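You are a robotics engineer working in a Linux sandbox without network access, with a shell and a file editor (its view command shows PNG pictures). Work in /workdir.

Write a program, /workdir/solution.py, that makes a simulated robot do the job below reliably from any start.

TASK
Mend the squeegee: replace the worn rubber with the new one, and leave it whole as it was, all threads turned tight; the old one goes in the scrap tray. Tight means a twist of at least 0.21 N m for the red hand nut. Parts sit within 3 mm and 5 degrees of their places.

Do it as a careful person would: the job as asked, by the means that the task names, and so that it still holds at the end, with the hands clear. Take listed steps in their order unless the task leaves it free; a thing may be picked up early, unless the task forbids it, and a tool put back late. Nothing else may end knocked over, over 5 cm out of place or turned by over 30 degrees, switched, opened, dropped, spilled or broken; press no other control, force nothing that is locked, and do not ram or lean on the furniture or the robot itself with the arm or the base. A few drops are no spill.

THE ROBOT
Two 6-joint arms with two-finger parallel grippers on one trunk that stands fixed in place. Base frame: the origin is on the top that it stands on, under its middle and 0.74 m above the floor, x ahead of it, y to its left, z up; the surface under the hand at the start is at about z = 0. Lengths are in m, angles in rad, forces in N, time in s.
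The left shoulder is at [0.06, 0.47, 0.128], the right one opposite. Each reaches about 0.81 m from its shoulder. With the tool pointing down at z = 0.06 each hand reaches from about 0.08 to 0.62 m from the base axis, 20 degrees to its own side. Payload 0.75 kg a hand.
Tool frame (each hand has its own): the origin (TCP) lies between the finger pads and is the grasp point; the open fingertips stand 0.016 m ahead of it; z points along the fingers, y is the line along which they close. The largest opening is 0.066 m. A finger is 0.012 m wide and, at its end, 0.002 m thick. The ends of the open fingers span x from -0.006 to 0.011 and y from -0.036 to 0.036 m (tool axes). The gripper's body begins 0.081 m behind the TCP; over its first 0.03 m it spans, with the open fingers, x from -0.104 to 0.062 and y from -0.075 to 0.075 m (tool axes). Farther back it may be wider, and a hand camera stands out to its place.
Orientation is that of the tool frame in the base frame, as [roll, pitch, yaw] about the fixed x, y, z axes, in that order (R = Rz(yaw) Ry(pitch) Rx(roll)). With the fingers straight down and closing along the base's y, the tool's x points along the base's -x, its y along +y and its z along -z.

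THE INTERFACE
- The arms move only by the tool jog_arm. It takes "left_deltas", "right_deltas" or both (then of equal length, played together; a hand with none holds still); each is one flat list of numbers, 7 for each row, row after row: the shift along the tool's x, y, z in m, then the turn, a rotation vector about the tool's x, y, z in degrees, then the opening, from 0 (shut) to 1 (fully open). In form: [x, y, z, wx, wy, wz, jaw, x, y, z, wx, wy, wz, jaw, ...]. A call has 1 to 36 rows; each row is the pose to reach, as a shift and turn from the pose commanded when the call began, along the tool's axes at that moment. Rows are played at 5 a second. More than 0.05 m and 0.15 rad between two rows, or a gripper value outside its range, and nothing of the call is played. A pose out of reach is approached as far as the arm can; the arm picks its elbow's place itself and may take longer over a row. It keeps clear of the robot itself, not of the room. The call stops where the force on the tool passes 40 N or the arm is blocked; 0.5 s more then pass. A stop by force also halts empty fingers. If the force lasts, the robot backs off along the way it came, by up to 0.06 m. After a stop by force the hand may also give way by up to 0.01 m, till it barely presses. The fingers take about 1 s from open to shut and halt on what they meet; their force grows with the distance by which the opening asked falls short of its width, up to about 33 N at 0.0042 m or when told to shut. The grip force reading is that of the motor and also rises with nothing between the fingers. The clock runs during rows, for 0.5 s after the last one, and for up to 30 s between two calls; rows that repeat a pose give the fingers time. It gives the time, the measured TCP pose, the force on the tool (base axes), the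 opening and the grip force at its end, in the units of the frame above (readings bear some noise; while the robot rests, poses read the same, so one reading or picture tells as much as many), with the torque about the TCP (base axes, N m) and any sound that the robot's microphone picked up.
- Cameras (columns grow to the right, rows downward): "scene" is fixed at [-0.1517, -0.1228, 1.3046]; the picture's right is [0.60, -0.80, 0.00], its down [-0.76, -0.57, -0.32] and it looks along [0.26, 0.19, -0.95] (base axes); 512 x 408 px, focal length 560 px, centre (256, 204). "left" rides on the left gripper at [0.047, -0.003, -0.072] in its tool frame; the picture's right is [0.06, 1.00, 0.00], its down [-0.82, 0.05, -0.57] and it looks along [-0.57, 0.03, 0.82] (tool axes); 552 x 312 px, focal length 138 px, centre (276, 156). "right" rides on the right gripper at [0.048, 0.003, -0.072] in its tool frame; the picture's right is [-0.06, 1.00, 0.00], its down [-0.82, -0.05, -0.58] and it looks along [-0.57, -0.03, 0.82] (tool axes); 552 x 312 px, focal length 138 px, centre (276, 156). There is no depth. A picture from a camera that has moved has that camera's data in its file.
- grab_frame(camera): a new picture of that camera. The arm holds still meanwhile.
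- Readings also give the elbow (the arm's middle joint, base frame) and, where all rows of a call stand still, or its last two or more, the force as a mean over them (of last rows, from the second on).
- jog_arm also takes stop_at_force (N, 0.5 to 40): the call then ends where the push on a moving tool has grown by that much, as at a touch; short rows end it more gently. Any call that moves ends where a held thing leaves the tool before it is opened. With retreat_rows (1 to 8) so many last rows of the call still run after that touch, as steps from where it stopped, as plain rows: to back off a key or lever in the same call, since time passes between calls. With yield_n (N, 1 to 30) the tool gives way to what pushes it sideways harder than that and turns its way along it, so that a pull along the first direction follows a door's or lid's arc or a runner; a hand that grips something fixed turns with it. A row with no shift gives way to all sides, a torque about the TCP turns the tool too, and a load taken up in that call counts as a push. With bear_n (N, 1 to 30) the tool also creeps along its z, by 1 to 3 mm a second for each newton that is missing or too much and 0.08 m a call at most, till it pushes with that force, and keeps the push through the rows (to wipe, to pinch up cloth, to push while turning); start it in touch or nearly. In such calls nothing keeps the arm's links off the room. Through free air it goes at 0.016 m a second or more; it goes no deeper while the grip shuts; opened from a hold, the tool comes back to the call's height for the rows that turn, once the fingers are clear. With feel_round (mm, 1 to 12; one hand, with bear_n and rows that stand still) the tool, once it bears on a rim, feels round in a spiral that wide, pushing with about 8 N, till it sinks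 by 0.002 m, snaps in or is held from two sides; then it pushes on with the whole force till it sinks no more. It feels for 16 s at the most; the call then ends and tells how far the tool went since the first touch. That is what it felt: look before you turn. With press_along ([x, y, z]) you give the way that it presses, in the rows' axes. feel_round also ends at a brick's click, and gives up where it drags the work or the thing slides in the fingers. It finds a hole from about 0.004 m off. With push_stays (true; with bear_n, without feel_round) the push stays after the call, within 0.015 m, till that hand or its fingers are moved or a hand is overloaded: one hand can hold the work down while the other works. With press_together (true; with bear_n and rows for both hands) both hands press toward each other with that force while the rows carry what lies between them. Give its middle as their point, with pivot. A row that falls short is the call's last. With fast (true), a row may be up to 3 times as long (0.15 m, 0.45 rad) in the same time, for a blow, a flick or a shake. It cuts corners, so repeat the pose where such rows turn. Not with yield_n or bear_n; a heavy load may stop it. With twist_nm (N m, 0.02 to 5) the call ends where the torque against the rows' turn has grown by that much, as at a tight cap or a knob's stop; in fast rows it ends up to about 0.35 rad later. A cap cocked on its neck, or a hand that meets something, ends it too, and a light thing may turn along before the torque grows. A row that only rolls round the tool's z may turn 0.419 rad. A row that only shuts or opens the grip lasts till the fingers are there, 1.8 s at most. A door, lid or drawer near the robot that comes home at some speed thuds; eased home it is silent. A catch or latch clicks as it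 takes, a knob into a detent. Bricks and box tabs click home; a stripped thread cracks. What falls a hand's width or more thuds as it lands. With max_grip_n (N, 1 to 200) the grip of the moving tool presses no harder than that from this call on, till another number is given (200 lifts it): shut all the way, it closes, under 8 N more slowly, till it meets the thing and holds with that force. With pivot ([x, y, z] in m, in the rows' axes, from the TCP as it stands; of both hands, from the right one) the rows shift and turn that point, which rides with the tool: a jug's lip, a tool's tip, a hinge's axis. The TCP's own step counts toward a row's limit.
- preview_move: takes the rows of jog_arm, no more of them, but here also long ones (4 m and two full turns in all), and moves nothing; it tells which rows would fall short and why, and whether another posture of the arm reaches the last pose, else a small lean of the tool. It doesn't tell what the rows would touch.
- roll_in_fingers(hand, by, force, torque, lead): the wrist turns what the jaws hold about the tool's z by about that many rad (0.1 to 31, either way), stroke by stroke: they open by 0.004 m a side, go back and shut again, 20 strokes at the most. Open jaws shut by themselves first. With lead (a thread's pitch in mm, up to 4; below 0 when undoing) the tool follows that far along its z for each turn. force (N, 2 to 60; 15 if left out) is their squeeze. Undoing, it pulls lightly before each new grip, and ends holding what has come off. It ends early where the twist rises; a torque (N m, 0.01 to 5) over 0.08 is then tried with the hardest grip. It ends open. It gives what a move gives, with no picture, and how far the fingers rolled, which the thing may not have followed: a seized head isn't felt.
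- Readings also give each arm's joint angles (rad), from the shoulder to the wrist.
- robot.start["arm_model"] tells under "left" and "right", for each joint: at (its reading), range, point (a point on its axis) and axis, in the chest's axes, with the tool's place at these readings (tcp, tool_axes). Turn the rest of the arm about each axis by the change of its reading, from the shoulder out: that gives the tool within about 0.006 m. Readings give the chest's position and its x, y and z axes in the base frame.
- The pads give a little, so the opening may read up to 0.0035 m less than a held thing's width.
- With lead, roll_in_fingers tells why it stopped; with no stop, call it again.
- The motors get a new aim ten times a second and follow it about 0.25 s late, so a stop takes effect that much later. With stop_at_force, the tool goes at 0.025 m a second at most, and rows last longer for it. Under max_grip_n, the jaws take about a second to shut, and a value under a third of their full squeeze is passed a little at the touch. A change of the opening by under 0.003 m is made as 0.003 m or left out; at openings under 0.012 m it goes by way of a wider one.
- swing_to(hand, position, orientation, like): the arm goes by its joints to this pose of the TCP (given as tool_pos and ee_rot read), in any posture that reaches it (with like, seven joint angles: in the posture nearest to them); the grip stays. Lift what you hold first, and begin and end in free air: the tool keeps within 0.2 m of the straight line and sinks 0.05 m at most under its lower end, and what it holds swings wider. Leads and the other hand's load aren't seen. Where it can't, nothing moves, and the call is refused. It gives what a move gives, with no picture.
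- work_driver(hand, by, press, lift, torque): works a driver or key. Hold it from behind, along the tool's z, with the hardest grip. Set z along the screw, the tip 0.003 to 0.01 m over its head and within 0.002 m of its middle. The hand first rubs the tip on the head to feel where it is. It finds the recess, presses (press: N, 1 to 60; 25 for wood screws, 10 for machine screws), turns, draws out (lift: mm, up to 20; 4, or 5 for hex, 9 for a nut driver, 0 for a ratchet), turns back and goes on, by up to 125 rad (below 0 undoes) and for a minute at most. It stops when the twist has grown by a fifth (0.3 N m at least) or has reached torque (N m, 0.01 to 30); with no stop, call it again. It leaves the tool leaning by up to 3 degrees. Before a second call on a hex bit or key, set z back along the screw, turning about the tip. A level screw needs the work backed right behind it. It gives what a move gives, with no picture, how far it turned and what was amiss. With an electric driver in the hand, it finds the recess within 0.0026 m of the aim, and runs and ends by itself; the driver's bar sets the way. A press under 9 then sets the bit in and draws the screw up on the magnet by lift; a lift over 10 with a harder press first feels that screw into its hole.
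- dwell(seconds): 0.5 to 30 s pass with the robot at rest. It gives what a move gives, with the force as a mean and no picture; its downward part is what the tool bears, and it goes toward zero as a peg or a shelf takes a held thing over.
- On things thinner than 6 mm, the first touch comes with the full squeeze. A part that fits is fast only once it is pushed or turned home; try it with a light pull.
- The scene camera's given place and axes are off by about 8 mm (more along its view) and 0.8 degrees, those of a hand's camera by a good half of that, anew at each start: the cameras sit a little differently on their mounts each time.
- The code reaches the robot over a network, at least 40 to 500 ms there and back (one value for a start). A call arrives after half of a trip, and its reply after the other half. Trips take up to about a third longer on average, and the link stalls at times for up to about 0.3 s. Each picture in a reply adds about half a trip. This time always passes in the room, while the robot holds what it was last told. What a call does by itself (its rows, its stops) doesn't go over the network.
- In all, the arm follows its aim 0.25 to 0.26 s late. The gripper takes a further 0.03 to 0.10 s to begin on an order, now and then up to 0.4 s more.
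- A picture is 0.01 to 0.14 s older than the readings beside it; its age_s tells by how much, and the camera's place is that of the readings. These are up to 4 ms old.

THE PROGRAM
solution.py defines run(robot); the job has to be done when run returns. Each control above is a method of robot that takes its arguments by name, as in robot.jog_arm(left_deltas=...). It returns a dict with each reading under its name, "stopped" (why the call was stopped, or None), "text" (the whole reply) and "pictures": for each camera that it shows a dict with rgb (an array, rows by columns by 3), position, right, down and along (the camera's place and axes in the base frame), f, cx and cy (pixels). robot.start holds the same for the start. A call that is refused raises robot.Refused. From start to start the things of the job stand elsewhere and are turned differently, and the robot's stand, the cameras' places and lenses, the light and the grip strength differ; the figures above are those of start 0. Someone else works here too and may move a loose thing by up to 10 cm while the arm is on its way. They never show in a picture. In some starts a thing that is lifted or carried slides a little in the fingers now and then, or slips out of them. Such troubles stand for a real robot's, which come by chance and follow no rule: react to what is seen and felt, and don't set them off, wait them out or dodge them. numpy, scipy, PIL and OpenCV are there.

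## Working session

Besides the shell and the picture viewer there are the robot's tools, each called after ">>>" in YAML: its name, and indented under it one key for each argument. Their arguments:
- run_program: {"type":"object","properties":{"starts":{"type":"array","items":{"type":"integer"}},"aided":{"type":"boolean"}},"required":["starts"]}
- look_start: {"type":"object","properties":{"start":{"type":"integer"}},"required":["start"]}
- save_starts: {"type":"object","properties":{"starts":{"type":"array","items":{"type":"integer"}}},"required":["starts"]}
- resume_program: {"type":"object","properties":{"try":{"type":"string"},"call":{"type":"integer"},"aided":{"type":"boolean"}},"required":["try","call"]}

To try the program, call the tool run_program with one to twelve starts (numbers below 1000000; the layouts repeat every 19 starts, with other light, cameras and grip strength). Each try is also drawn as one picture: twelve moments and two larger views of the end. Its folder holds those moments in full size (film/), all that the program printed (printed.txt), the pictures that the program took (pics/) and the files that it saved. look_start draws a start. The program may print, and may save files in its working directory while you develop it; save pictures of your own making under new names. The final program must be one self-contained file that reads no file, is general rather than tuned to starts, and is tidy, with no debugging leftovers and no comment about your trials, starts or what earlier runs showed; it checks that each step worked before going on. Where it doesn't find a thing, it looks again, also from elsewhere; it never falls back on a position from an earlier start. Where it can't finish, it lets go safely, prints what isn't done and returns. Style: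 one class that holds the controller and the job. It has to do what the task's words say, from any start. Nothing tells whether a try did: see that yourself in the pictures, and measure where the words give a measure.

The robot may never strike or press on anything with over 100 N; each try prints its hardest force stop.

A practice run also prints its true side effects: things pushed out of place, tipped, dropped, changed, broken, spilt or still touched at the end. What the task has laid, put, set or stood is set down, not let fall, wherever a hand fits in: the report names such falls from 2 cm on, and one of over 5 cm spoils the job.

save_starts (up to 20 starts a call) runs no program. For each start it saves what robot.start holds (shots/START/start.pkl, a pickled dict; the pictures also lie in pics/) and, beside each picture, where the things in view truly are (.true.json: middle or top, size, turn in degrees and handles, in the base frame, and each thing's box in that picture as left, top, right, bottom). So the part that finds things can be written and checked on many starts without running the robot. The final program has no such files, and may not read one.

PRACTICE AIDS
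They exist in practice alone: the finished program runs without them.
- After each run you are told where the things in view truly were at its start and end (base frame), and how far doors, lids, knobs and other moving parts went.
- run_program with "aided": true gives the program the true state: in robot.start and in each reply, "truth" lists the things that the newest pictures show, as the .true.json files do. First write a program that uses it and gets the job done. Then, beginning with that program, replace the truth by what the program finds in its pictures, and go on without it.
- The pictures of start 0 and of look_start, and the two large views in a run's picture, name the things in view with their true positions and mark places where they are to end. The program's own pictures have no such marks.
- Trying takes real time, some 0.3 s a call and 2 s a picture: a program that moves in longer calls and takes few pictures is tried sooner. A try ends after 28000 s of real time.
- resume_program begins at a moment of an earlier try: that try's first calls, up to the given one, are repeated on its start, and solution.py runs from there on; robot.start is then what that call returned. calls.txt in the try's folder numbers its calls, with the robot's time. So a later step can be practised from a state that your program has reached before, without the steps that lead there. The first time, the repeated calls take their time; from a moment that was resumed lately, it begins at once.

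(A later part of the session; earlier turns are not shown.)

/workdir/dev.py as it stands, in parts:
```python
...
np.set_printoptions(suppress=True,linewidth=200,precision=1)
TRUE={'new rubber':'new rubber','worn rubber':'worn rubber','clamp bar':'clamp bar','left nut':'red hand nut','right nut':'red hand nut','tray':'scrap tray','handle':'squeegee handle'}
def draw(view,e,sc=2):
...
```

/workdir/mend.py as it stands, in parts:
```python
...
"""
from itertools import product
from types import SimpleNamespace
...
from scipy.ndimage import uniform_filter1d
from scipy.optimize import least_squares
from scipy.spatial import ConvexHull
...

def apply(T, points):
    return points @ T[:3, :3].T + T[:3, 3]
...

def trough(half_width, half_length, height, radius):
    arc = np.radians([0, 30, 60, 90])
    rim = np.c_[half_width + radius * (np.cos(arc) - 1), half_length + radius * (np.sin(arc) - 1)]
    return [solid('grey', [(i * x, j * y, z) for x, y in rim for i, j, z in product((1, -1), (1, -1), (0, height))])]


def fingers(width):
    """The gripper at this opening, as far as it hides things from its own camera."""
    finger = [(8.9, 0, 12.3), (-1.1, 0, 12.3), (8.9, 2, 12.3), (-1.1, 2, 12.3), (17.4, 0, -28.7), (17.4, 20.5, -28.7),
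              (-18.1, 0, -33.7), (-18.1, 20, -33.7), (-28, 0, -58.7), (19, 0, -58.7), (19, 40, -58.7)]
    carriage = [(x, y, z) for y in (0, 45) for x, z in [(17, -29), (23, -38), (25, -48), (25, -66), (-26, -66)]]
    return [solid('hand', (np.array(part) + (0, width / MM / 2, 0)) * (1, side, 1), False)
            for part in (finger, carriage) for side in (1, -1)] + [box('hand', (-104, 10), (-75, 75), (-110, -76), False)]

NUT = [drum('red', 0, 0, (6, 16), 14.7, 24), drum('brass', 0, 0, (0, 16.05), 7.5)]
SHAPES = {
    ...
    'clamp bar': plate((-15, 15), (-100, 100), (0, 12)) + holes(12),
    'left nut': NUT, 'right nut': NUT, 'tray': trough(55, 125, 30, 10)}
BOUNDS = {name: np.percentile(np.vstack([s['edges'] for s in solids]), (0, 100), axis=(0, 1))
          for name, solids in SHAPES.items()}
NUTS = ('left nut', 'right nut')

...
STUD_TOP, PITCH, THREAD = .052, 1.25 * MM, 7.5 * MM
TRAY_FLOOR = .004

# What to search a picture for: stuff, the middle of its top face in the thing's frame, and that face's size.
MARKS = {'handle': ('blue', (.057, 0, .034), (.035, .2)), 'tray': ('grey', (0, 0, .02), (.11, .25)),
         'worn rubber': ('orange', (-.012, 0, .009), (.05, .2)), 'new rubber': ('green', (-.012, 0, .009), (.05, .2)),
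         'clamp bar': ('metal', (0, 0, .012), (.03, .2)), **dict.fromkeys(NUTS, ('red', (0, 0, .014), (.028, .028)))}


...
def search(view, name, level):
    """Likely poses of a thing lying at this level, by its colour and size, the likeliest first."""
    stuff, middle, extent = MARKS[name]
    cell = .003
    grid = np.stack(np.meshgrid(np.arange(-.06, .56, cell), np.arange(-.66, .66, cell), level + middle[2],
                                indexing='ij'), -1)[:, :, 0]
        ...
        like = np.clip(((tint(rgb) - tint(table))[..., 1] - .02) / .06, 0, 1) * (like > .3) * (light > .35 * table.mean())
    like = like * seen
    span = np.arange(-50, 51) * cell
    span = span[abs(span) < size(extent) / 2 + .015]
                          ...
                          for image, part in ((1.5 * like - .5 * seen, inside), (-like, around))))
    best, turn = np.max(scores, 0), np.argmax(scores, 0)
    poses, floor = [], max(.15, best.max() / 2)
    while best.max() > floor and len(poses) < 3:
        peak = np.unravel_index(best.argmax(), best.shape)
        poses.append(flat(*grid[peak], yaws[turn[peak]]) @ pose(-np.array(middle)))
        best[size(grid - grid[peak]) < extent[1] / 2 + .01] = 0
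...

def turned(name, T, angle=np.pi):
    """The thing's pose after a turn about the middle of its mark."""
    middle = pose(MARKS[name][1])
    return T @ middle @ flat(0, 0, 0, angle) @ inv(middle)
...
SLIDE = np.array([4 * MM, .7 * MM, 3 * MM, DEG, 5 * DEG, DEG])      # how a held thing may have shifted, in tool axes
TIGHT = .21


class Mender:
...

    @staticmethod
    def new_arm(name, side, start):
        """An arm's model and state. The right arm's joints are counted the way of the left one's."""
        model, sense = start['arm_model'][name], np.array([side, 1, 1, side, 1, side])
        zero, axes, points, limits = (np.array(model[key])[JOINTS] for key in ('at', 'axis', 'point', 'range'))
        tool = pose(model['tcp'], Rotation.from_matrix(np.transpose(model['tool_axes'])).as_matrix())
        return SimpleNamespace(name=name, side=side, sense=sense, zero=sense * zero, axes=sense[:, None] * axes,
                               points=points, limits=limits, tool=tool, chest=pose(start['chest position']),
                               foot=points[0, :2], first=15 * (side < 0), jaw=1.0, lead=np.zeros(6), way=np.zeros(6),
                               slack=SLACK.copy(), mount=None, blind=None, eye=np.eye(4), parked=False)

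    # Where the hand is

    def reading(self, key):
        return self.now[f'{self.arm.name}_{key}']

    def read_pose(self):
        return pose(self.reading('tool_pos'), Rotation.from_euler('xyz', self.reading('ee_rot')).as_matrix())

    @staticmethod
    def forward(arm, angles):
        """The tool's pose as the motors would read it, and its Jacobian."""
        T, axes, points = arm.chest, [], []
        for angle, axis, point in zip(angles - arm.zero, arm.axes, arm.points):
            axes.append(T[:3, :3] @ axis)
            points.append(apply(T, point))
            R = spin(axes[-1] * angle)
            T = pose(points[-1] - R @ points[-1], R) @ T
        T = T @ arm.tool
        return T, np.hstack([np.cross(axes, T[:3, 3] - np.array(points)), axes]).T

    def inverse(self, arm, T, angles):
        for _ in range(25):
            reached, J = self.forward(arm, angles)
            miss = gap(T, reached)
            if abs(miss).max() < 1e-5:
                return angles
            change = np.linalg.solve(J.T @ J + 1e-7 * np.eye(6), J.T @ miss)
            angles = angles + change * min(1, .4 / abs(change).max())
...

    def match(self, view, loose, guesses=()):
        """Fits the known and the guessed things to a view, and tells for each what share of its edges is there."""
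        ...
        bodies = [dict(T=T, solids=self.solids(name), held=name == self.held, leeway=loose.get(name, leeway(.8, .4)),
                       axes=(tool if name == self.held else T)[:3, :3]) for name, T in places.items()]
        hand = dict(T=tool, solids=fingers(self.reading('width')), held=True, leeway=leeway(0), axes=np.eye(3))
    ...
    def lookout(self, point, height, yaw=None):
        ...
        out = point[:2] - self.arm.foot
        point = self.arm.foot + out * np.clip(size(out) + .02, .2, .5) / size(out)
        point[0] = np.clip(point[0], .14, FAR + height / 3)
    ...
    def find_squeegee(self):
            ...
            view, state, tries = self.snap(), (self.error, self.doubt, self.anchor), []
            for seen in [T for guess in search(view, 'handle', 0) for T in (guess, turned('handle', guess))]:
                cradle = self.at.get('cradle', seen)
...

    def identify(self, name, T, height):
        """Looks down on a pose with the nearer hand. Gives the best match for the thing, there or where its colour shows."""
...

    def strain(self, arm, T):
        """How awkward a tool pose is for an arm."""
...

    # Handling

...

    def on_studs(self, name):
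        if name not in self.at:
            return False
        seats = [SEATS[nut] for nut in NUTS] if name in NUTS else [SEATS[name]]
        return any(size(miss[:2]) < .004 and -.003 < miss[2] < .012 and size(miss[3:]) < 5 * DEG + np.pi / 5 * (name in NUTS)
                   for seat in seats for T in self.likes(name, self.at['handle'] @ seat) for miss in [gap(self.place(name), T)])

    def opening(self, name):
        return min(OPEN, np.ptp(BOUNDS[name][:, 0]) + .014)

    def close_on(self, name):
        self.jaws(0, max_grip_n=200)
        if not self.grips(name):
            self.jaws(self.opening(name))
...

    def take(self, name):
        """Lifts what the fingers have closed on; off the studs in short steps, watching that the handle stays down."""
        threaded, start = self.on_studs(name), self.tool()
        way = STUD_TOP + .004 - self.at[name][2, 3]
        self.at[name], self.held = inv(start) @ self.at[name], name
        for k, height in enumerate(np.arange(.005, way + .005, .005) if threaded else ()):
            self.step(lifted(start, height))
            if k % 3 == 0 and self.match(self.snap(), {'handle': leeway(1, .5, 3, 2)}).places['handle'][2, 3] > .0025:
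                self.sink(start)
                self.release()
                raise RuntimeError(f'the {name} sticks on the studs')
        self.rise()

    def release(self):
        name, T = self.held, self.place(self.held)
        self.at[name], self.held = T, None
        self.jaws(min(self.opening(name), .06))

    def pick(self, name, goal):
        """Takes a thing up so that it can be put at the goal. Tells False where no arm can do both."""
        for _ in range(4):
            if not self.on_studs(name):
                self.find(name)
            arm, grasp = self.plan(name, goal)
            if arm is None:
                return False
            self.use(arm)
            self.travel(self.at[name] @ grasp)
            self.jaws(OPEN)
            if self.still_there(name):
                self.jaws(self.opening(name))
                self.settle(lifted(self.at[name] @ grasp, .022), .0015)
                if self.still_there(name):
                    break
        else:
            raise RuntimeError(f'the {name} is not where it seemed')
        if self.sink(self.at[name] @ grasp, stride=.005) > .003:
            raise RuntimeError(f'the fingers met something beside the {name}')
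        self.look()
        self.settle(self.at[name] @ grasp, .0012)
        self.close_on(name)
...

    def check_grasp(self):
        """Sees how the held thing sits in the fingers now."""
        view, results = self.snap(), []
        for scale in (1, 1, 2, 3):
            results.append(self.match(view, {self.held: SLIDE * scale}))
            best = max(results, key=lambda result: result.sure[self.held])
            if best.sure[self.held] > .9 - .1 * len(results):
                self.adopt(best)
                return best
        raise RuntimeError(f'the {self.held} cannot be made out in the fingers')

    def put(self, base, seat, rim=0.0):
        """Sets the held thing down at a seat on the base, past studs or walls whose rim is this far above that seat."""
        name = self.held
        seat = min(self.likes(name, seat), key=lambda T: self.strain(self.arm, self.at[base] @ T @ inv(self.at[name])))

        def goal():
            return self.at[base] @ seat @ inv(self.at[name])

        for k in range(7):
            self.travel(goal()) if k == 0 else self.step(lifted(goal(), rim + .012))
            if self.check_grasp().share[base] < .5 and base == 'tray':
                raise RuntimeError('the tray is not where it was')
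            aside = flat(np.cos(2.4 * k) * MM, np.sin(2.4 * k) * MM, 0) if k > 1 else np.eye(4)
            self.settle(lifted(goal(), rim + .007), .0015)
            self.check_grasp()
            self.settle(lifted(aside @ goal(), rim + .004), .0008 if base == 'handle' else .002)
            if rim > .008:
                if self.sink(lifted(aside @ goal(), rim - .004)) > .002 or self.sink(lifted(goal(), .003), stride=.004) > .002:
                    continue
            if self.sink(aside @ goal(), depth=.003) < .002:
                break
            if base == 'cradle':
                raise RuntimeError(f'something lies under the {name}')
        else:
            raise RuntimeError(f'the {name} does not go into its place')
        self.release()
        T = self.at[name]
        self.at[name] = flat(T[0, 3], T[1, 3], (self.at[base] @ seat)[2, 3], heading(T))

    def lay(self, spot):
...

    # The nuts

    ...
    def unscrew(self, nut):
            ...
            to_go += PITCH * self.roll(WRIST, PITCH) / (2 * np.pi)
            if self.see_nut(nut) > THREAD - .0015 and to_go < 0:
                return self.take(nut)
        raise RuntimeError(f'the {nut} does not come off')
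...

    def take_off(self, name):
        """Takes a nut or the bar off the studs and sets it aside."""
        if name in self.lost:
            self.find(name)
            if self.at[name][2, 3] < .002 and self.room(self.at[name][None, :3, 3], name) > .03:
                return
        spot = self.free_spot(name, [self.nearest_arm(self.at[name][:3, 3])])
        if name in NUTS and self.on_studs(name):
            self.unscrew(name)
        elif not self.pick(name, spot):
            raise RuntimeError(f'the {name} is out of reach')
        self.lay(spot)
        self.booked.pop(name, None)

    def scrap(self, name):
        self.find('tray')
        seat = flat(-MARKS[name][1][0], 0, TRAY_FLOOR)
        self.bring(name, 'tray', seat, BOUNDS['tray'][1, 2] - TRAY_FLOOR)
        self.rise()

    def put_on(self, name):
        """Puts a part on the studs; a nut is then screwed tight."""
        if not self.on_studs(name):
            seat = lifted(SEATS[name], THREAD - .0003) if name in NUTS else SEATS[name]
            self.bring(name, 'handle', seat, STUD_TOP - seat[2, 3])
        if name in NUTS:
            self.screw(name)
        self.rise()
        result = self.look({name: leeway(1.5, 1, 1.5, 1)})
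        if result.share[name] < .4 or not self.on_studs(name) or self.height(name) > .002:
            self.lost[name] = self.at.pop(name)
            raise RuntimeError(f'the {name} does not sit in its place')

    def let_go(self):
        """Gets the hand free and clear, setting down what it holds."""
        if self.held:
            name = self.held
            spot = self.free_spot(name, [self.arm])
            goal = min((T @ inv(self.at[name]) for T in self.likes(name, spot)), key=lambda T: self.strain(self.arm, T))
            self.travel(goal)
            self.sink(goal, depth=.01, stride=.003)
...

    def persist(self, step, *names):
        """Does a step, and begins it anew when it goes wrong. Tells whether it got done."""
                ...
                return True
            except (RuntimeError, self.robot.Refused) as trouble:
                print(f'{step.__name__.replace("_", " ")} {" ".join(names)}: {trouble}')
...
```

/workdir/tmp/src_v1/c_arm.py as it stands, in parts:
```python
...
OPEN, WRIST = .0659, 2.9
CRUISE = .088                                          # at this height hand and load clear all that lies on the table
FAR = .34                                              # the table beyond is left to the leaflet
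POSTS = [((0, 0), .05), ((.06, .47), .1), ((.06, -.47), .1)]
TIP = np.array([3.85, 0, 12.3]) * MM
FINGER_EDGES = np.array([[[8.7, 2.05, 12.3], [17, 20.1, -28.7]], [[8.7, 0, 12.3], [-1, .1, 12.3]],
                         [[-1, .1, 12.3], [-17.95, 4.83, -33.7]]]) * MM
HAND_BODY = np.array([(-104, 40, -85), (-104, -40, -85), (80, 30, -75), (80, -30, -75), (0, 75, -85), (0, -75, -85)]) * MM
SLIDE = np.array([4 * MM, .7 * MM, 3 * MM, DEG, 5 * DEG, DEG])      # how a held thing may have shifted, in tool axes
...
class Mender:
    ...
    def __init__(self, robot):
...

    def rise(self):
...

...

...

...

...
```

```bash
cd /workdir && cat > tmp/e1.py <<'E'
from sub import *
# ---- geometry
sub('a','from itertools import product','from itertools import chain, product')
sub('a','from scipy.optimize import least_squares','from scipy.optimize import least_squares, linprog')
sub('a','''def apply(T, points):''','''def tilt(T):
    return np.arccos(np.clip(T[2, 2], -1, 1))


def apply(T, points):''')
between('a','def trough(','def fingers(','''def trough(half_width, half_length, height, radius):
    """A floor and four walls, each with half of its two round corners."""
    solids = [box('grey', (3 - half_width, half_width - 3), (3 - half_length, half_length - 3), (0, 4))]
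    for side in (0, 90, 180, 270):
        arc = np.radians(side + np.array([-45, -22, -.01, .01, 22, 45]))
        out = np.c_[np.cos(arc), np.sin(arc)]
        rim = np.sign(out) * (half_width - radius, half_length - radius) + radius * out
        solids.append(solid('grey', [(x, y, z) for x, y in rim for z in (0, height)]))
    return solids


''')
sub('a','''NUT = [drum(''','''def skin(width):
    """Points all over the outside of the gripper at this opening."""
    finger = [(x, side * (width / MM / 2 + y), 12.3 - back) for back in range(0, 42, 6) for side in (1, -1)
              for x in (-1.1 - .41 * back, 4, 8.9 + .21 * back) for y in (0, 2 + .45 * back)]
    body = [(x, y, -81) for x in np.linspace(-104, 62, 9) for y in (-35, -12, 12, 35)]
    return np.array(finger + body + [(0, y, -81) for y in (-75, -55, 55, 75)]) * MM


NUT = [drum(''')
between('a','BOUNDS = {','NUTS = (','''CORNERS = {name: np.vstack([s['edges'] for s in solids]).reshape(-1, 3) for name, solids in SHAPES.items()}
BOUNDS = {name: np.percentile(corners, (0, 100), axis=0) for name, corners in CORNERS.items()}
''')
sub('a',"""('red', (0, 0, .014), (.028, .028)))}
""","""('red', (0, 0, .011), (.028, .028)))}


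def middle(name, T):
    return apply(T, np.array(MARKS[name][1]))


def lowest(name, T):
    return apply(T, CORNERS[name])[:, 2].min()


def turned(name, T, angle=np.pi):
    \"\"\"The thing's pose after a turn about the upright through its middle.\"\"\"
    return nudged(T, np.r_[np.zeros(5), angle], middle(name, T))


def reversals(name, T):
    \"\"\"The pose, and that with the thing's ends changed over.\"\"\"
    return [T, nudged(T, np.r_[0, 0, 0, np.pi * T[:3, 2]], middle(name, T))]


def tipped(name, T, angle, yaw=0):
    \"\"\"The thing at the same spot and level, but tilted by this angle.\"\"\"
    U = flat(*middle(name, T), yaw) @ pose(rotation=spin((0, angle, 0))) @ pose(-np.array(MARKS[name][1]))
    return lifted(U, lowest(name, T) - lowest(name, U))


def alike(name, T):
    \"\"\"The poses that come to the same for a thing.\"\"\"
    if name not in NUTS:
        return [T] if name == 'new rubber' else reversals(name, T)
    rolls = np.arange(0, 360, 15) if 10 * DEG < tilt(T) < 170 * DEG else [0]
    return [turned(name, T, yaw * DEG) @ flat(0, 0, 0, roll * DEG) for yaw in range(0, 360, 45) for roll in rolls]
""")
# ---- vision
between('b','''

def turned(name, T''',None,'')
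sub('b','''    stuff, middle, extent = MARKS[name]''','''    stuff, centre, extent = MARKS[name]''')
sub('b','level + middle[2],','level + centre[2],')
sub('b','pose(-np.array(middle))','pose(-np.array(centre))')
sub('b','''    like = like * seen
''','''    elif stuff == 'red':
        like = np.clip(5 * like - 2, 0, 2)
    like = like * seen
''')
sub('b','''max(.15, best.max() / 2)''','''np.clip(best.max() / 2, .15, .3)''')
# ---- arm
between('c','CRUISE = .088','TIP = np','''CRUISE = .088                                          # at this height hand and load clear the squeegee
FAR = .34                                              # the table beyond is left to the leaflet
POSTS = [((0, 0), .05), ((.06, .47), .1), ((.06, -.47), .1)]
''')
between('c','HAND_BODY = ','SLIDE = ','')
sub('c','''        self.gripped = None ''','''        self.failed = []        # tool poses at which the last grasps went wrong
        self.gripped = None ''')
sub('c','''        motion = np.r_[goal[:3, 3] - here[:3, 3], np.cross(here[:3, 2], goal[:3, 2])]
''','''        swing = np.arccos(np.clip(here[:3, 2] @ goal[:3, 2], -1, 1))
        motion = np.r_[goal[:3, 3] - here[:3, 3], np.cross(here[:3, 2], goal[:3, 2]) / np.sinc(swing / np.pi)]
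''')
between('c','    def rise(self):','    def sink(','''    def aloft(self, T):
        """The tool pose, raised till hand and load clear all that lies on the table."""
        top = max([STUD_TOP + .02 * bool(self.lost)]
                  + [apply(U, CORNERS[name])[:, 2].max() for name, U in self.at.items() if name != self.held])
        bottom = apply(T, skin(OPEN))[:, 2].min()
        if self.held:
            bottom = min(bottom, lowest(self.held, T @ self.at[self.held]))
        return lifted(T, max(0, CRUISE - T[2, 3], top + .012 - bottom))

    def rise(self):
        goal = self.aloft(self.tool())
        if goal[2, 3] > self.tool()[2, 3] + .005:
            self.step(goal)

    def travel(self, goal):
        """Goes up, across and to the goal, or to a safe height over it. A long load is turned where it has room."""
        self.rise()
        here, goal = self.tool(), self.aloft(goal)
        if self.held and self.held not in NUTS and abs(gap(goal, here)[5]) > 25 * DEG:
            height = max(here[2, 3], goal[2, 3])
            places = [np.array([x, self.arm.side * y, height]) for x in (.2, .24) for y in np.arange(0, .31, .05)]
            place = min(places, key=lambda p: size(p - here[:3, 3]) + size(p - goal[:3, 3]) / 2)
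            self.step(pose(place, here[:3, :3]))
            self.step(pose(place, goal[:3, :3]))
        self.step(goal)

''')
between('c','    def roll(self','    def grips(','''    def roll(self, to, lead=0.0, pace=.4, **options):
        """Rolls the wrist to this angle, following a thread of this lead. Gives the angle rolled, clockwise from above."""
        arm, start = self.arm, self.joints()
        count = int(abs(start[5] - to) / pace) + 1
        angles = np.r_[1:count + 1, count] * (start[5] - to) / count
        advances = lead * angles / (2 * np.pi)
        aim = self.inverse(arm, self.read_pose() @ pose((0, 0, advances[-1])), start) + arm.lead
        self.send([(0, 0, advance, 0, 0, np.degrees(angle)) for advance, angle in zip(advances, angles)], **options)
        if not self.now['stopped']:
            arm.lead = np.r_[(aim - self.joints())[:5], np.sign(to - start[5]) * arm.slack[5]]
        return start[5] - self.joints()[5]

    def jaws(self, width, **options):
        """Moves the fingers. Before they let go, the arm stops pushing, so that it does not jump."""
        arm = self.arm
        if self.gripped:
            self.play([self.joints() + arm.lead, self.joints()])
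            arm.lead = np.zeros(6)
        aim = self.joints() + arm.lead
        arm.jaw, self.gripped = min(1.0, width / OPEN), None
        self.send([(0,) * 6] * 3, **options)
        arm.lead = aim - self.joints()

''')
sub('c','''            name, self.held = self.held, None
''','''            name, self.held, self.gripped = self.held, None, None
''')
E
python3 tmp/e1.py; sed -n '/def sink/,/def roll/p' src/c_arm.py | head -5
```

```text
    def sink(self, goal, depth=0.0, stride=.002):
        """Feels its way down till it is this deep under the goal or something bears the hand. Gives the height left."""
        height, owed, forces = self.tool()[2, 3] - goal[2, 3], 0, [2]
        for _ in range(60):
            if height < .0006 - depth:
```

```bash
cd /workdir && cat > tmp/e2.py <<'E'
from sub import *
sub('c','''        aim = self.inverse(arm, self.read_pose() @ pose((0, 0, advances[-1])), start) + arm.lead
''','''        aim = self.inverse(arm, self.read_pose() @ pose((0, 0, advances[-1])), start) + arm.lead
        aim[5] += to - start[5]
''')
sub('c','''            arm.lead = np.r_[(aim - self.joints())[:5], np.sign(to - start[5]) * arm.slack[5]]
''','''            arm.lead = aim - self.joints()
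''')
sub('d','''                       axes=(tool if name == self.held else T)[:3, :3]) for name, T in places.items()]''',
'''                       axes=tool[:3, :3] if name == self.held else np.eye(3)) for name, T in places.items()]''')
sub('d','''for T in (guess, turned('handle', guess))]''','''for T in reversals('handle', guess)]''')
sub('d','''    def match(self, view''','''    def scan(self, view, pixels, skipped=None):
        """Depth and stuff of the known things that lie on the table, at these pixels."""
        return cast(view, pixels, [dict(T=T, solids=SHAPES[name]) for name, T in self.at.items()
                                   if name not in (self.held, skipped)])

    def tops(self, points, skipped=None):
        """How high the known things reach at these places."""
        above = dict(T=downward(0, 0, 100), f=100, c=np.zeros(2))
        return np.maximum(0, 100 - self.scan(above, project(above, points), skipped)[0])

    def rest(self, name, T):
        """The pose in which a level thing comes to lie when it is let down on what is there."""
        low, high = BOUNDS[name]
        spots = np.mgrid[low[0] + .003:high[0] - .002:.003, low[1] + .003:high[1] - .002:.003].reshape(2, -1).T
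        plane = np.c_[spots, np.ones(len(spots))]
        heights = self.tops(apply(T, plane * (1, 1, 0)), name)
        across, along, level = linprog(plane.mean(0), -plane, -heights, bounds=(None, None)).x
        return flat(*T[:2, 3], level, heading(T)) @ pose(rotation=spin(np.arctan([along, -across, 0])))

    def match(self, view''')
between('d','    def identify(self',None,'''    @staticmethod
    def freedom(name, T):
        """How far a thing may be from where it seems: only along the table if it lies flat on that, else every way."""
        if tilt(T) < 1e-3 and T[2, 3] < .001:
            return leeway(2, 1.5)
        return leeway(2, 8, 3, 8) if name in NUTS else leeway(2, 1.5, 3, 2)

    def guesses(self, view, name):
        """Poses for a thing where its colour shows, other than on known things: flat on the table, then on top of them."""
        rows, columns = view['blind'].shape
        stuff = self.scan(view, np.mgrid[1:columns:2, 1:rows:2].T.reshape(-1, 2))[1].reshape(rows // 2, -1)
        known = cv2.resize((stuff == STUFFS.index(MARKS[name][0])).astype(np.float32), (columns, rows))
        view = dict(view, blind=np.maximum(view['blind'], cv2.dilate(known, np.ones((3, 3)))))
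        for level in (0,) if name == 'tray' else (0, .015, .03, .045):
            for seen in search(view, name, level):
                lying = self.rest(name, seen)
                propped = name != 'tray' and abs(lowest(name, lying) + np.ptp(apply(lying, CORNERS[name])[:, 2]) / 2
                                                 - BOUNDS[name][1, 2] / 2 - level) < .013 and middle(name, lying)[2] > middle(name, np.eye(4))[2] + .002
                for T in ([seen] * (level == 0) + [lying] * bool(propped)) * bool(seen[0, 3] < FAR + .08):
                    yield from reversals(name, T) if 'rubber' in name else [T]

    def weigh(self, view, name, T, scale=1):
        result = self.match(view, {name: scale * self.freedom(name, T)}, {name: T})
        result.T, result.merit = result.places[name], (result.share[name] + result.sure[name]) / 2
        return result

    def identify(self, name, T):
        """The best match for a thing in a new view, at this pose or wherever its colour shows."""
        view = self.snap()
        results = [self.weigh(view, name, T)]
        for guess in self.guesses(view, name) if results[0].merit < CLEAR else ():
            results.append(self.weigh(view, name, guess, 2))
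            if CLEAR > results[-1].merit > .3:
                results.append(self.weigh(view, name, results[-1].T))
            if results[-1].merit > CLEAR + .05:
                break
        return max(results, key=lambda result: result.merit)
''')
E
python3 tmp/e2.py
```

```text
(no output)
```

```bash
cd /workdir && cat > tmp/e3.py <<'E'
from sub import *
between('d','    def guesses(self',None,'''    def guesses(self, view, name):
        """Poses for a thing where its colour shows, other than on known things: on the table first, then on top of them."""
        rows, columns = view['blind'].shape
        stuff = self.scan(view, np.mgrid[1:columns:2, 1:rows:2].T.reshape(-1, 2))[1].reshape(rows // 2, -1)
        known = cv2.resize((stuff == STUFFS.index(MARKS[name][0])).astype(np.float32), (columns, rows))
        view = dict(view, blind=np.maximum(view['blind'], cv2.dilate(known, np.ones((3, 3)))))
        if name == 'tray':
            yield from search(view, name, 0)
            return
        for level in (0, .015, .03, .045):
            for seen in [T for T in search(view, name, level) if T[0, 3] < FAR + .08]:
                lying = self.rest(name, seen)
                lift = middle(name, lying)[2] - MARKS[name][1][2]
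                for T in [seen] * (level == 0) + [lying] * int(lift > .002 and abs(lift - level) < .012):
                    if name in NUTS:
                        yield from (tipped(name, T, angle * DEG, yaw * DEG) for angle, yaw in ATTITUDES)
                    else:
                        yield from reversals(name, T) if 'rubber' in name else [T]

    def weigh(self, view, name, T, scale=1):
        """Matches a thing from this pose on. The merit is the share of its edges that are there; flat poses are favoured."""
        freedom = self.freedom(name, T)
        result = self.match(view, {name: scale * freedom}, {name: T})
        result.T = result.places[name]
        result.merit = (result.share[name] + result.sure[name]) / 2 - .06 * (freedom[2] > 0) - (lowest(name, result.T) < -.005)
        return result

    def identify(self, name, T):
        """The best match for a thing in a new view, at this pose or wherever its colour shows."""
        view = self.snap()
        results = [self.weigh(view, name, T)]
        for guess in self.guesses(view, name) if results[0].merit < CLEAR else ():
            results.append(self.weigh(view, name, guess, 2))
            if CLEAR > results[-1].merit > .3:
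                results.append(self.weigh(view, name, results[-1].T))
            if results[-1].merit > CLEAR:
                break
        return max(results, key=lambda result: result.merit)
''')
sub('d','''        if tilt(T) < 1e-3 and T[2, 3] < .001:''','''        if size(T[:2, 2]) < .02 and lowest(name, T) < .001:''')
sub('c','''TIGHT = .21
''','''CLEAR = .75                                            # a match of this merit leaves no doubt
ATTITUDES = [(0, 0), (180, 0), *product((90, 45, 135), range(0, 360, 45))]      # tilt and yaw in which a nut may lie
TIGHT = .21
''')
E
python3 tmp/e3.py; ./build.sh; cat > tmp/t1.py <<'E'
from replay import *
import time
def test(run,k,name,c0):
    m=load(run,k)
    if m.held: return
    m.at.pop(name,None)
    c=[g for g in search(m.view,name,0) if size(g[:2,3]-c0[:2])<.03]
    if not c: print(k,'no'); return
    out=[];t0=time.time()
    for a in (0,180):
        r=m.weigh(m.view,name,tipped(name,c[0],a*DEG),2);r=m.weigh(m.view,name,r.T); out.append('%d: %.2f n%d'%(a,r.merit,(r.found['who']==list(r.places).index(name)).sum()))
    print(run,k,(inv(m.tool())@c[0])[:3,3]*1000,out,'%.1f'%(time.time()-t0))
for k in range(1,16):
    m=load('026',k); t=max([t for t in m.truth if t['name']=='red hand nut'],key=lambda t:t['tilt'])
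    test('026',k,'left nut',np.array(t['centre']))
for k in range(1,8): test('026',k,'left nut',np.array([.286,-.301]))
for k in (89,90,91,92): test('023_start14',k,'left nut',np.array([.084,-.144]))
E
python3 tmp/t1.py
```

```text
1 no
2 no
026 3 [ 18.8   0.4 100.7] ['0: 0.71 n35', '180: 0.86 n37'] 1.8
026 4 [-0.2  1.8 89.9] ['0: 0.63 n35', '180: 0.90 n37'] 1.8
026 5 [ 1.9  1.1 41.8] ['0: 0.47 n61', '180: 0.85 n63'] 1.9
6 no
7 no
026 8 [ 22.7   1.4 100.8] ['0: 0.71 n35', '180: 0.81 n37'] 2.0
026 9 [ 2.9  3.  89.1] ['0: 0.50 n34', '180: 0.89 n36'] 1.9
026 10 [ 4.2  0.5 41.2] ['0: 0.47 n60', '180: 0.84 n62'] 2.5
11 no
12 no
026 13 [ 18.5   3.5 102.2] ['0: 0.65 n36', '180: 0.90 n37'] 2.2
026 14 [ 2.3  2.3 88.5] ['0: 0.49 n34', '180: 0.79 n36'] 2.2
026 15 [ 2.8  1.1 41.7] ['0: 0.46 n60', '180: 0.82 n62'] 2.6
026 1 [  41.1 -164.4  197. ] ['0: 0.85 n35', '180: 0.79 n29'] 1.2
026 2 [  94.9 -127.7  159.4] ['0: 0.92 n50', '180: 0.79 n52'] 1.3
026 3 [  91.8 -126.6  100.2] ['0: 0.90 n46', '180: 0.73 n36'] 1.8
026 4 [  75.9 -126.2   90.1] ['0: 0.94 n66', '180: 0.68 n59'] 2.0
026 5 [  74.5 -126.1   42.2] ['0: 0.92 n89', '180: 0.49 n78'] 2.1
026 6 [  26.6 -102.9  198.2] ['0: 0.89 n34', '180: 0.87 n32'] 1.0
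026 7 [ 110.5 -151.   162.9] ['0: 0.85 n28', '180: 0.72 n24'] 1.4
023_start14 89 [ 32.6  48.  156.9] ['0: 0.89 n35', '180: 0.90 n37'] 1.8
023_start14 90 [ 2.   3.7 83.9] ['0: 0.89 n35', '180: 0.70 n37'] 2.1
023_start14 91 [-1.3  0.3 41.1] ['0: 0.86 n61', '180: 0.59 n62'] 1.9
023_start14 92 [-3.4  1.9 17.7] ['0: 0.90 n64', '180: 0.46 n63'] 1.7
```

```bash
cd /workdir && cat > tmp/e4.py <<'E'
from sub import *
between('b','''    *wanted, spread = TINTS[stuff]''','''    like = like * seen''','''    *wanted, spread = TINTS[stuff]
    hue = tint(rgb) - tint(table)
    like = np.exp(-(size(hue - wanted) / (spread + .3 * size(wanted))) ** 2 / 2)
    if stuff == 'grey':
        like = np.clip((.72 - light / table.mean()) / .15, 0, 1) * np.sqrt(like)
    elif stuff == 'metal':
        like = np.clip((hue[..., 1] - .02) / .06, 0, 1) * (like > .3) * (light > .35 * table.mean())
    elif stuff == 'red':
        like = np.clip((hue[..., 0] + np.minimum(hue[..., 1], 0) - .14) / .08, 0, 2)
''')
E
python3 tmp/e4.py; ./build.sh; cat > tmp/t2.py <<'E'
from replay import *
import mend
for run,ks in [('026',(1,2,6,7,11,12,16)),('023_start10',(66,70,75)),('023_start13',(32,)),('023_start16',(3,4,10,20)),('023_start9',(1,2,5,6)),('023_start12',(1,2,5,6)),('023_start18',(1,2,5,6))]:
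  for k in ks:
    m=load(run,k)
    print(run,k,round(m.tool()[2,3],2),[(g[:2,3]*1000).round() for g in search(m.view,'left nut',0)],[(t['centre'],t['tilt']) for t in m.truth if t['name']=='red hand nut'])
E
python3 tmp/t2.py
```

```text
026 1 0.2 [array([ 282., -297.]), array([ 501., -240.]), array([546., -57.])] [([0.202, -0.181, 0.008], 180), ([0.286, -0.301, 0.008], 0)]
026 2 0.16 [array([ 282., -300.]), array([ 498., -249.]), array([ 198., -177.])] [([0.202, -0.181, 0.008], 180), ([0.286, -0.301, 0.008], 0)]
026 6 0.2 [array([ 282., -300.]), array([534., -54.]), array([ 171., -162.])] [([0.176, -0.162, 0.008], 180), ([0.286, -0.301, 0.008], 0)]
026 7 0.16 [array([ 510., -174.]), array([ 504., -255.]), array([ 285., -294.])] [([0.176, -0.162, 0.008], 180), ([0.286, -0.301, 0.008], 0)]
026 11 0.2 [array([ 282., -300.]), array([ 489., -237.]), array([ 165., -150.])] [([0.17, -0.148, 0.008], 180), ([0.286, -0.301, 0.008], 0)]
026 12 0.16 [array([ 510., -177.]), array([ 498., -258.]), array([ 165., -144.])] [([0.17, -0.148, 0.008], 180), ([0.286, -0.301, 0.008], 0)]
026 16 0.2 [array([ 282., -300.]), array([ 498., -240.]), array([ 162., -165.])] []
023_start10 66 0.16 [array([321., 198.])] [([0.313, 0.194, 0.008], 0), ([0.281, -0.202, 0.008], 0)]
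023_start10 70 0.19 [array([ 279., -189.]), array([321., 198.]), array([ 279., -213.])] [([0.313, 0.194, 0.008], 0), ([0.281, -0.202, 0.008], 0)]
023_start10 75 0.15 [array([321., 198.]), array([ 558., -114.])] [([0.313, 0.194, 0.008], 0), ([0.281, -0.202, 0.008], 0)]
023_start13 32 0.19 [array([291.,  57.]), array([288., -75.]), array([ 540., -366.])] [([0.281, 0.062, 0.054], 49), ([0.281, -0.055, 0.049], 0)]
023_start16 3 0.13 [array([ 498., -111.]), array([219., -21.]), array([231., 108.])] [([0.23, 0.105, 0.049], 0), ([0.23, -0.005, 0.049], 0)]
023_start16 4 0.13 [array([540., -90.]), array([ 480., -129.]), array([207., -30.])] [([0.23, 0.105, 0.049], 0), ([0.23, -0.005, 0.049], 0)]
023_start16 10 0.15 [array([225., 189.]), array([225., 213.]), array([441., -81.])] [([0.23, 0.105, 0.049], 0), ([0.23, -0.005, 0.049], 0)]
023_start16 20 0.06 [array([219., 111.]), array([192., 135.]), array([195., 111.])] [([0.229, 0.105, 0.052], 0), ([0.23, -0.005, 0.049], 0)]
023_start9 1 0.24 [array([ 276., -207.]), array([282., -81.]), array([ 555., -120.])] [([0.28, -0.045, 0.049], 0), ([0.28, -0.155, 0.049], 0)]
023_start9 2 0.17 [array([ 279., -210.]), array([534.,  66.]), array([282., -78.])] [([0.28, -0.045, 0.049], 0), ([0.28, -0.155, 0.049], 0)]
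023_start9 5 0.24 [array([297., -66.]), array([ 306., -192.]), array([ 558., -132.])] [([0.28, -0.045, 0.049], 0), ([0.28, -0.155, 0.049], 0)]
023_start9 6 0.24 [array([282., -51.]), array([ 291., -174.]), array([546., -27.])] [([0.28, -0.045, 0.049], 0), ([0.28, -0.155, 0.049], 0)]
023_start12 1 0.24 [array([ 282., -174.]), array([282., -57.]), array([ 513., -147.])] [([0.28, -0.045, 0.049], 0), ([0.28, -0.155, 0.049], 0)]
023_start12 2 0.17 [array([ 279., -177.]), array([ 525., -159.]), array([ 507., -240.])] [([0.28, -0.045, 0.049], 0), ([0.28, -0.155, 0.049], 0)]
023_start12 5 0.24 [array([ 507., -150.]), array([ 270., -150.]), array([ 483., -222.])] [([0.28, -0.045, 0.049], 0), ([0.28, -0.155, 0.049], 0)]
023_start12 6 0.17 [array([ 501., -204.]), array([ 273., -147.]), array([276., -18.])] [([0.28, -0.045, 0.049], 0), ([0.28, -0.155, 0.049], 0)]
023_start18 1 0.24 [array([303., -66.]), array([ 540., -201.]), array([300.,  57.])] [([0.28, 0.055, 0.049], 0), ([0.28, -0.055, 0.049], 0)]
023_start18 2 0.17 [array([ 534., -216.]), array([297.,  60.]), array([ 555., -138.])] [([0.28, 0.055, 0.049], 0), ([0.28, -0.055, 0.049], 0)]
023_start18 5 0.24 [array([303., -42.]), array([303.,  81.]), array([ 534., -192.])] [([0.28, 0.055, 0.049], 0), ([0.28, -0.055, 0.049], 0)]
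023_start18 6 0.17 [array([ 540., -189.]), array([297.,  87.]), array([297., -39.])] [([0.28, 0.055, 0.049], 0), ([0.28, -0.055, 0.049], 0)]
```

```bash
cd /workdir && cat > tmp/e5.py <<'E'
from sub import *
sub('b','''    best, turn = np.max(scores, 0), np.argmax(scores, 0)
''','''    best, turn = np.max(scores, 0) * (grid[..., 0] < FAR + .08), np.argmax(scores, 0)
''')
sub('b','- .14) / .08, 0, 2)','- .12) / .08, 0, 2)')
sub('c','''FAR = .34                                              # the table beyond is left to the leaflet
''','')
sub('a','''TRAY_FLOOR = .004
''','''TRAY_FLOOR = .004
FAR = .34       # the table beyond is left to the leaflet
''')
sub('d','np.clip(size(out) + .02, .2, .5)','np.clip(size(out) + min(.02, (height - CRUISE) / 3), .2, .5)')
sub('d','[T for T in search(view, name, level) if T[0, 3] < FAR + .08]','search(view, name, level)')
sub('d','''                        yield from (tipped(name, T, angle * DEG, yaw * DEG) for angle, yaw in ATTITUDES)
''','''                        attitudes = ATTITUDES if size(gap(T, view['T'])[:3]) < .21 else ATTITUDES[:2]
                        yield from (tipped(name, T, angle * DEG, yaw * DEG) for angle, yaw in attitudes)
''')
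between('d','    def identify(self',None,'''    def identify(self, view, name, T):
        """The best match for a thing in a view, at this pose or wherever its colour shows."""
        results = [self.weigh(view, name, T)]
        if name in NUTS:
            results.append(self.weigh(view, name, tipped(name, T, np.pi - tilt(T), np.arctan2(-T[1, 2], -T[0, 2]))))
        for guess in self.guesses(view, name) if max(result.merit for result in results) < CLEAR else ():
            results.append(self.weigh(view, name, guess, 2))
            if CLEAR > results[-1].merit > .3:
                results.append(self.weigh(view, name, results[-1].T))
            if results[-1].merit > CLEAR + .05:
                break
        return max(results, key=lambda result: result.merit)

    def regard(self, name, T, height):
        """Looks down on a pose with the nearer hand, each time from a little elsewhere, and identifies the thing."""
        self.use(self.nearest_arm(T[:3, 3]))
        if self.arm.jaw < 1:
            self.rise()
            self.jaws(OPEN)
        aside = np.r_[RANDOM.uniform(-.1, .1, 2) * height, 0]
        yaw = None if height < .12 else heading(T) + RANDOM.uniform(-.15, .15)
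        self.lookout(middle(name, T) + aside, height, yaw)
        return self.identify(self.snap(), name, self.lost.get(name, T))

    def confirm(self, name, T):
        """Tells whether a thing shows clearly from close by. One that is not flat on the table must do so twice alike."""
        for height in (.09, .1, .09) if name in NUTS else (.16, .19, .15):
            self.lost[name] = T
            result = self.regard(name, T, height)
            if result.merit < .25:
                return False
            moved = size(middle(name, result.T) - middle(name, T))
            if result.merit > .6 and moved < (.008 if result.loose[name][2] else .02 if name in NUTS else .05):
                self.adopt(result)
                del self.lost[name]
                return True
            T = result.T
        return False

    def find(self, name):
        """Looks for a thing where it was last seen, then sweeps the table from there on."""
        last = self.at.pop(name, self.lost.get(name))
        if last is not None and self.confirm(name, last):
            return
        stops = [flat(x, y * side, 0, np.pi / 2) for x, y in ((.27, .07), (.27, .25), (.27, .43), (.14, .16)) for side in (1, -1)]
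        stops.sort(key=lambda stop: size(gap(stop, self.tool() if last is None else last)[:2]))
        for stop in [last] * (last is not None) + stops:
            hint = self.regard(name, stop, .18 if name in NUTS else .26)
            if hint.merit > (.1 if name in NUTS else .3) and self.confirm(name, hint.T):
                return
        raise RuntimeError(f'the {name} is nowhere to be seen')
''')
between('e','    def strain(self','    # Handling','''    def stopovers(self, name, goal):
        """Places on the table by way of which a thing may get to its goal; a nut as near to upright as may be."""
        spots = [self.free_spot(name, arms) for arms in ([self.nearest_arm(goal[:3, 3])], self.arms)]
        for angle, spot in product((0, 20, 90, 180) if name in NUTS else (0,), spots):
            yield tipped(name, spot, angle * DEG, heading(spot))

    def strain(self, arm, T, name):
        """How awkward a tool pose at a thing is for an arm; endless where it cannot be taken up."""
        if tilt(T) < 122 * DEG or abs(T[2, 1]) > .65:
            return np.inf
        points = apply(T, skin(self.opening(name)))
        body = points[skin(OPEN)[:, 2] < -.08]
        room = min(min(size(body[:, :2] - centre).min() - radius for centre, radius in POSTS),
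                   (FAR + .06 + .6 * body[:, 2] - body[:, 0]).min())
        ring = np.array([(0, 0, 0)] + [(r * np.cos(a), r * np.sin(a), 0) for r in (.003, .008) for a in np.arange(5) * 72 * DEG])
        tops = self.tops((points + ring[:, None]).reshape(-1, 3), name).reshape(len(ring), -1)
        clear = (points[:, 2] - tops).min(1)
        if room < -.018 or clear[0] < -.002:
            return np.inf
        try:
            angles = self.posture(arm, T)
            self.posture(arm, lifted(T, max(0, CRUISE - T[2, 3])))
        except RuntimeError:
            return np.inf
        cramped = 300 * max(0, .0015 - clear[0]) + .8 * (clear[1:6].min() < -.003) + .3 * (clear[6:].min() < -.003)
        return (.1 * abs(angles[5]) + 20 * max(0, abs(angles[5]) - 2.8) + 4 * max(0, 1 - angles[2])
                + 4 * max(0, .5 - angles[4]) + 40 * max(0, .03 - room) + 2 * size(T[:2, 2]) + cramped)

    def grasps(self, name):
        """Tool poses at which the fingers would hold a thing, each with what speaks against it, the best first."""
        T, options = self.at[name], []
        if name in NUTS:
            base = flat(*middle(name, T), np.arctan2(T[1, 2], T[0, 2]) if size(T[:2, 2]) > .1 else heading(T))
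            for yaw, lean, depth in product(range(0, 360, 45), (0, 12, -12, 24, -24, 35, -35, 44, -44, -52), (5.3, 3, 1)):
                tool = base @ downward(0, 0, 0, yaw * DEG, lean * DEG) @ pose(-TIP + (TIP[0] * (lean == 0), 0, depth * MM))
                if abs(tool[:3, 1] @ T[:3, 2]) < .2:
                    options.append((abs(lean) / 30 + (5.3 - depth) / 5, tool))
        else:
            for yaw, lean, along, tips in product((90, -90), (0, 12, -12, 24, -24, -36), (0, 25, -25, 50, -50), (2, 5)):
                place = (MARKS[name][1][0], along * MM, (tips + abs(lean) / 9) * MM)
                tool = T @ downward(*place, yaw * DEG, lean * DEG) @ pose(-TIP)
                options.append((abs(lean) / 15 + abs(along) / 20 + (tips - 2) / 3, tool))
        options = [(cost + 1.5 * sum(size(gap(tool, bad) * (1, 1, 1, .05, .05, .05)) < .012 for bad in self.failed), tool)
                   for cost, tool in options]
        return sorted(options, key=lambda option: option[0])

    def plan(self, name, goal):
        """The arm and the grasp (the tool's pose in the thing's frame) that serve best at both ends, if any does."""
        best, ends = (np.inf, None, None), alike(name, goal)
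        for (cost, tool), arm in product(self.grasps(name), self.arms):
            if cost > best[0] - .3:
                break
            grasp = inv(self.at[name]) @ tool
            tools = [T @ grasp for T in ends if (T @ grasp)[2, 2] < (-.9 if goal[2, 3] > .019 else -.55)]
            cost += self.strain(arm, tool, name) if tools else np.inf
            if cost < best[0]:
                cost += min(self.strain(arm, T, name) for T in tools if abs(T[2, 1]) < min(abs(U[2, 1]) for U in tools) + .05)
                best = min(best, (cost, arm, grasp), key=lambda option: option[0])
        return best[1:]

''')
between('e','    def on_studs(self','    def opening(','''    def on_studs(self, name):
        if name not in self.at:
            return False
        T, seat = self.place(name), self.at['handle'] @ SEATS[name]
        miss = gap(T, seat)
        square = tilt(T) < 12 * DEG if name in NUTS else min(size(gap(U, seat)[3:]) for U in alike(name, T)) < 5 * DEG
        return square and size(miss[:2]) < .004 and -.003 < miss[2] < .012

    def in_tray(self, name):
        corners = apply(inv(self.at['tray']) @ self.at[name], CORNERS[name])
        return (abs(corners) < BOUNDS['tray'][1] + (.002, .002, .006)).all()

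''')
between('e','    def take(self','    def check_grasp(','''    def take(self, name):
        """Lifts what the fingers have closed on; from on top of the squeegee in short steps, watching that this stays down."""
        start, bottom = self.tool(), lowest(name, self.at[name])
        over = size(gap(self.at[name], self.at['handle'])[:2]) < .1 and bottom > .015
        self.at[name], self.held, seen = inv(start) @ self.at[name], name, 0
        for height in np.arange(.004, STUD_TOP + .012 - bottom, .005) if over else ():
            self.step(lifted(start, height))
            result = self.match(self.snap(), {'handle': leeway(1, .5, 3, 2)})
            seen = max(seen, result.share['handle'])
            if result.places['handle'][2, 3] > .003 or result.share['handle'] < seen - .45:
                self.sink(start)
                self.release()
                raise RuntimeError(f'the {name} sticks on the studs')
        self.rise()

    def release(self):
        name, T = self.held, self.place(self.held)
        self.at[name], self.held = T, None
        self.jaws(self.opening(name) - .006)

    def pick(self, name, arm, grasp):
        """Takes a thing up. Tells False where it is no longer there."""
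        self.use(arm)
        self.travel(self.at[name] @ grasp)
        self.jaws(OPEN)
        if not self.still_there(name):
            return False
        self.jaws(self.opening(name))
        self.settle(lifted(self.at[name] @ grasp, .022), .0015)
        if not self.still_there(name):
            return False
        self.failed.append(self.at[name] @ grasp)
        if self.sink(self.at[name] @ grasp, stride=.005) > .003:
            raise RuntimeError(f'the fingers met something beside the {name}')
        self.look()
        self.settle(self.at[name] @ grasp, .0012)
        self.close_on(name)
        self.look({name: leeway(1.5, 1) + self.freedom(name, self.at[name]) * (0, 0, .5, 1, 1, 0) * (not self.on_studs(name))})
        self.take(name)
        self.failed.clear()
        return True

    def still_there(self, name):
        if self.on_studs(name):
            if self.look({name: leeway(2, 1)}).share[name] > .4:
                return True
        elif self.look({name: self.freedom(name, self.at[name]) * (1, 1, .5, .5, .5, 1)}).sure[name] > .45:
            return True
        self.lost[name] = self.at.pop(name)
        return False

    def fetch(self, name, goal):
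        """Takes a thing up so that it can be put at the goal; by way of the table if it must change hands or be turned over."""
        for _ in range(8):
            if not self.on_studs(name):
                self.find(name)
            for spot in chain([goal], self.stopovers(name, goal)):
                arm, grasp = self.plan(name, spot)
                if arm:
                    break
            else:
                raise RuntimeError(f'the {name} is out of reach')
            if self.pick(name, arm, grasp):
                if spot is goal:
                    return
                self.lay(spot)
        raise RuntimeError(f'the {name} is not where it seemed')

''')
between('e','    def check_grasp(','    # The nuts','''    def check_grasp(self):
        """Sees how the held thing sits in the fingers now."""
        name, view, results = self.held, self.snap(), []
        for scale in (1, 1, 2, 3):
            results.append(self.match(view, {name: SLIDE * scale}))
            best = max(results, key=lambda result: result.sure[name] + result.share[name])
            if best.sure[name] > .9 - .1 * len(results):
                break
        if best.sure[name] + best.share[name] < 1:
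            raise RuntimeError(f'the {name} cannot be made out in the fingers')
        self.adopt(best)
        return best

    def handiest(self, poses):
        """Of these poses for the held thing, the one that suits the arm best."""
        grasp = inv(self.at[self.held])
        return min(poses, key=lambda T: self.strain(self.arm, T @ grasp, self.held) + 5 * abs((T @ grasp)[2, 1]))

    def put(self, base, seat, rim=0.0):
        """Sets the held thing down at a seat on the base, past studs or walls whose rim is this far above that seat."""
        name = self.held
        seat = inv(self.at[base]) @ self.handiest(alike(name, self.at[base] @ seat))

        def goal():
            return self.at[base] @ seat @ inv(self.at[name])

        for k in range(7):
            self.travel(goal()) if k == 0 else self.step(lifted(goal(), rim + .012))
            if self.check_grasp().share[base] < .5 and base == 'tray':
                raise RuntimeError('the tray is not where it was')
            aside = flat(np.cos(2.4 * k) * MM, np.sin(2.4 * k) * MM, 0) if k > 1 else np.eye(4)
            self.settle(lifted(goal(), rim + .007), .0015)
            self.check_grasp()
            self.settle(lifted(aside @ goal(), rim + .004), .0008 if base == 'handle' else .002)
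            if rim > .008:
                if self.sink(lifted(aside @ goal(), rim - .004)) > .002 or self.sink(lifted(goal(), .003), stride=.004) > .002:
                    continue
            if self.sink(aside @ goal(), depth=.003 * (base == 'handle')) < (.002 if base == 'handle' else .004):
                break
            if base == 'cradle':
                raise RuntimeError(f'something lies under the {name}')
        else:
            raise RuntimeError(f'the {name} does not go into its place')
        self.release()
        T, seat = self.at[name], self.at[base] @ seat
        self.at[name] = flat(*T[:2, 3], seat[2, 3], heading(T)) if tilt(seat) < 25 * DEG else T

    def lay(self, spot):
        self.put('cradle', inv(self.at['cradle']) @ spot)
        self.rise()

''')
sub('e','''            if self.see_nut(nut) > THREAD - .0015 and to_go < 0:
''','''            if self.see_nut(nut) > THREAD - (.0015 if to_go < 0 else .00025):
''')
between('e','    def take_off(self','    def persist(','''    def take_off(self, name):
        """Takes a nut or the bar off the studs and sets it aside."""
        if not self.on_studs(name):
            self.find(name)
            if lowest(name, self.at[name]) < .002 and self.room(apply(self.at[name], CORNERS[name]), name) > .03:
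                return
        spot = self.free_spot(name, [self.nearest_arm(self.at[name][:3, 3])])
        if name in NUTS and self.on_studs(name):
            self.unscrew(name)
        else:
            self.fetch(name, spot)
        self.lay(spot)

    def scrap(self, name):
        """Lays a thing in the tray, and sees that it is in there."""
        seat = flat(-MARKS[name][1][0], 0, TRAY_FLOOR)
        self.find('tray')
        if not self.on_studs(name):
            self.find(name)
            if self.in_tray(name) and self.plan(name, self.at['tray'] @ seat)[0] is None:
                return
        self.fetch(name, self.at['tray'] @ seat)
        self.put('tray', seat, BOUNDS['tray'][1, 2] - TRAY_FLOOR)
        self.find('tray')
        self.find(name)
        if not self.in_tray(name):
            raise RuntimeError(f'the {name} is not in the tray')

    def put_on(self, name):
        """Puts a part on the studs; a nut is then screwed tight."""
        if name in self.lost:
            self.find(name)
        if not self.on_studs(name):
            seat = lifted(SEATS[name], THREAD - .0003) if name in NUTS else SEATS[name]
            self.fetch(name, self.at['handle'] @ seat)
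            self.put('handle', seat, STUD_TOP - seat[2, 3])
        if name in NUTS:
            self.screw(name)
        self.rise()
        result = self.look({name: leeway(1.5, 1, 1.5, 1)})
        if result.share[name] < .4 or not self.on_studs(name) or self.height(name) > .002:
            self.lost[name] = self.at.pop(name)
            raise RuntimeError(f'the {name} does not sit in its place')

    def let_go(self):
        """Gets the hand free and clear, setting down what it holds."""
        if self.held:
            name = self.held
            spot = self.free_spot(name, [self.arm])
            ways = [tipped(name, spot, angle * DEG, heading(spot)) for angle in ((0, 90, 180) if name in NUTS else (0,))]
            goal = self.handiest([T for way in ways for T in alike(name, way)]) @ inv(self.at[name])
            self.travel(goal)
            self.sink(goal, depth=.01, stride=.003)
            self.release()
            self.lost[name] = self.at.pop(name)
        elif self.arm.jaw == 0:
            self.jaws(min(OPEN, self.reading('width') + .012))
        self.rise()

''')
sub('e','except (RuntimeError, self.robot.Refused)','except (RuntimeError, LookupError, ValueError, self.robot.Refused)')
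E
python3 tmp/e5.py; ./build.sh
```

```text
(no output)
```

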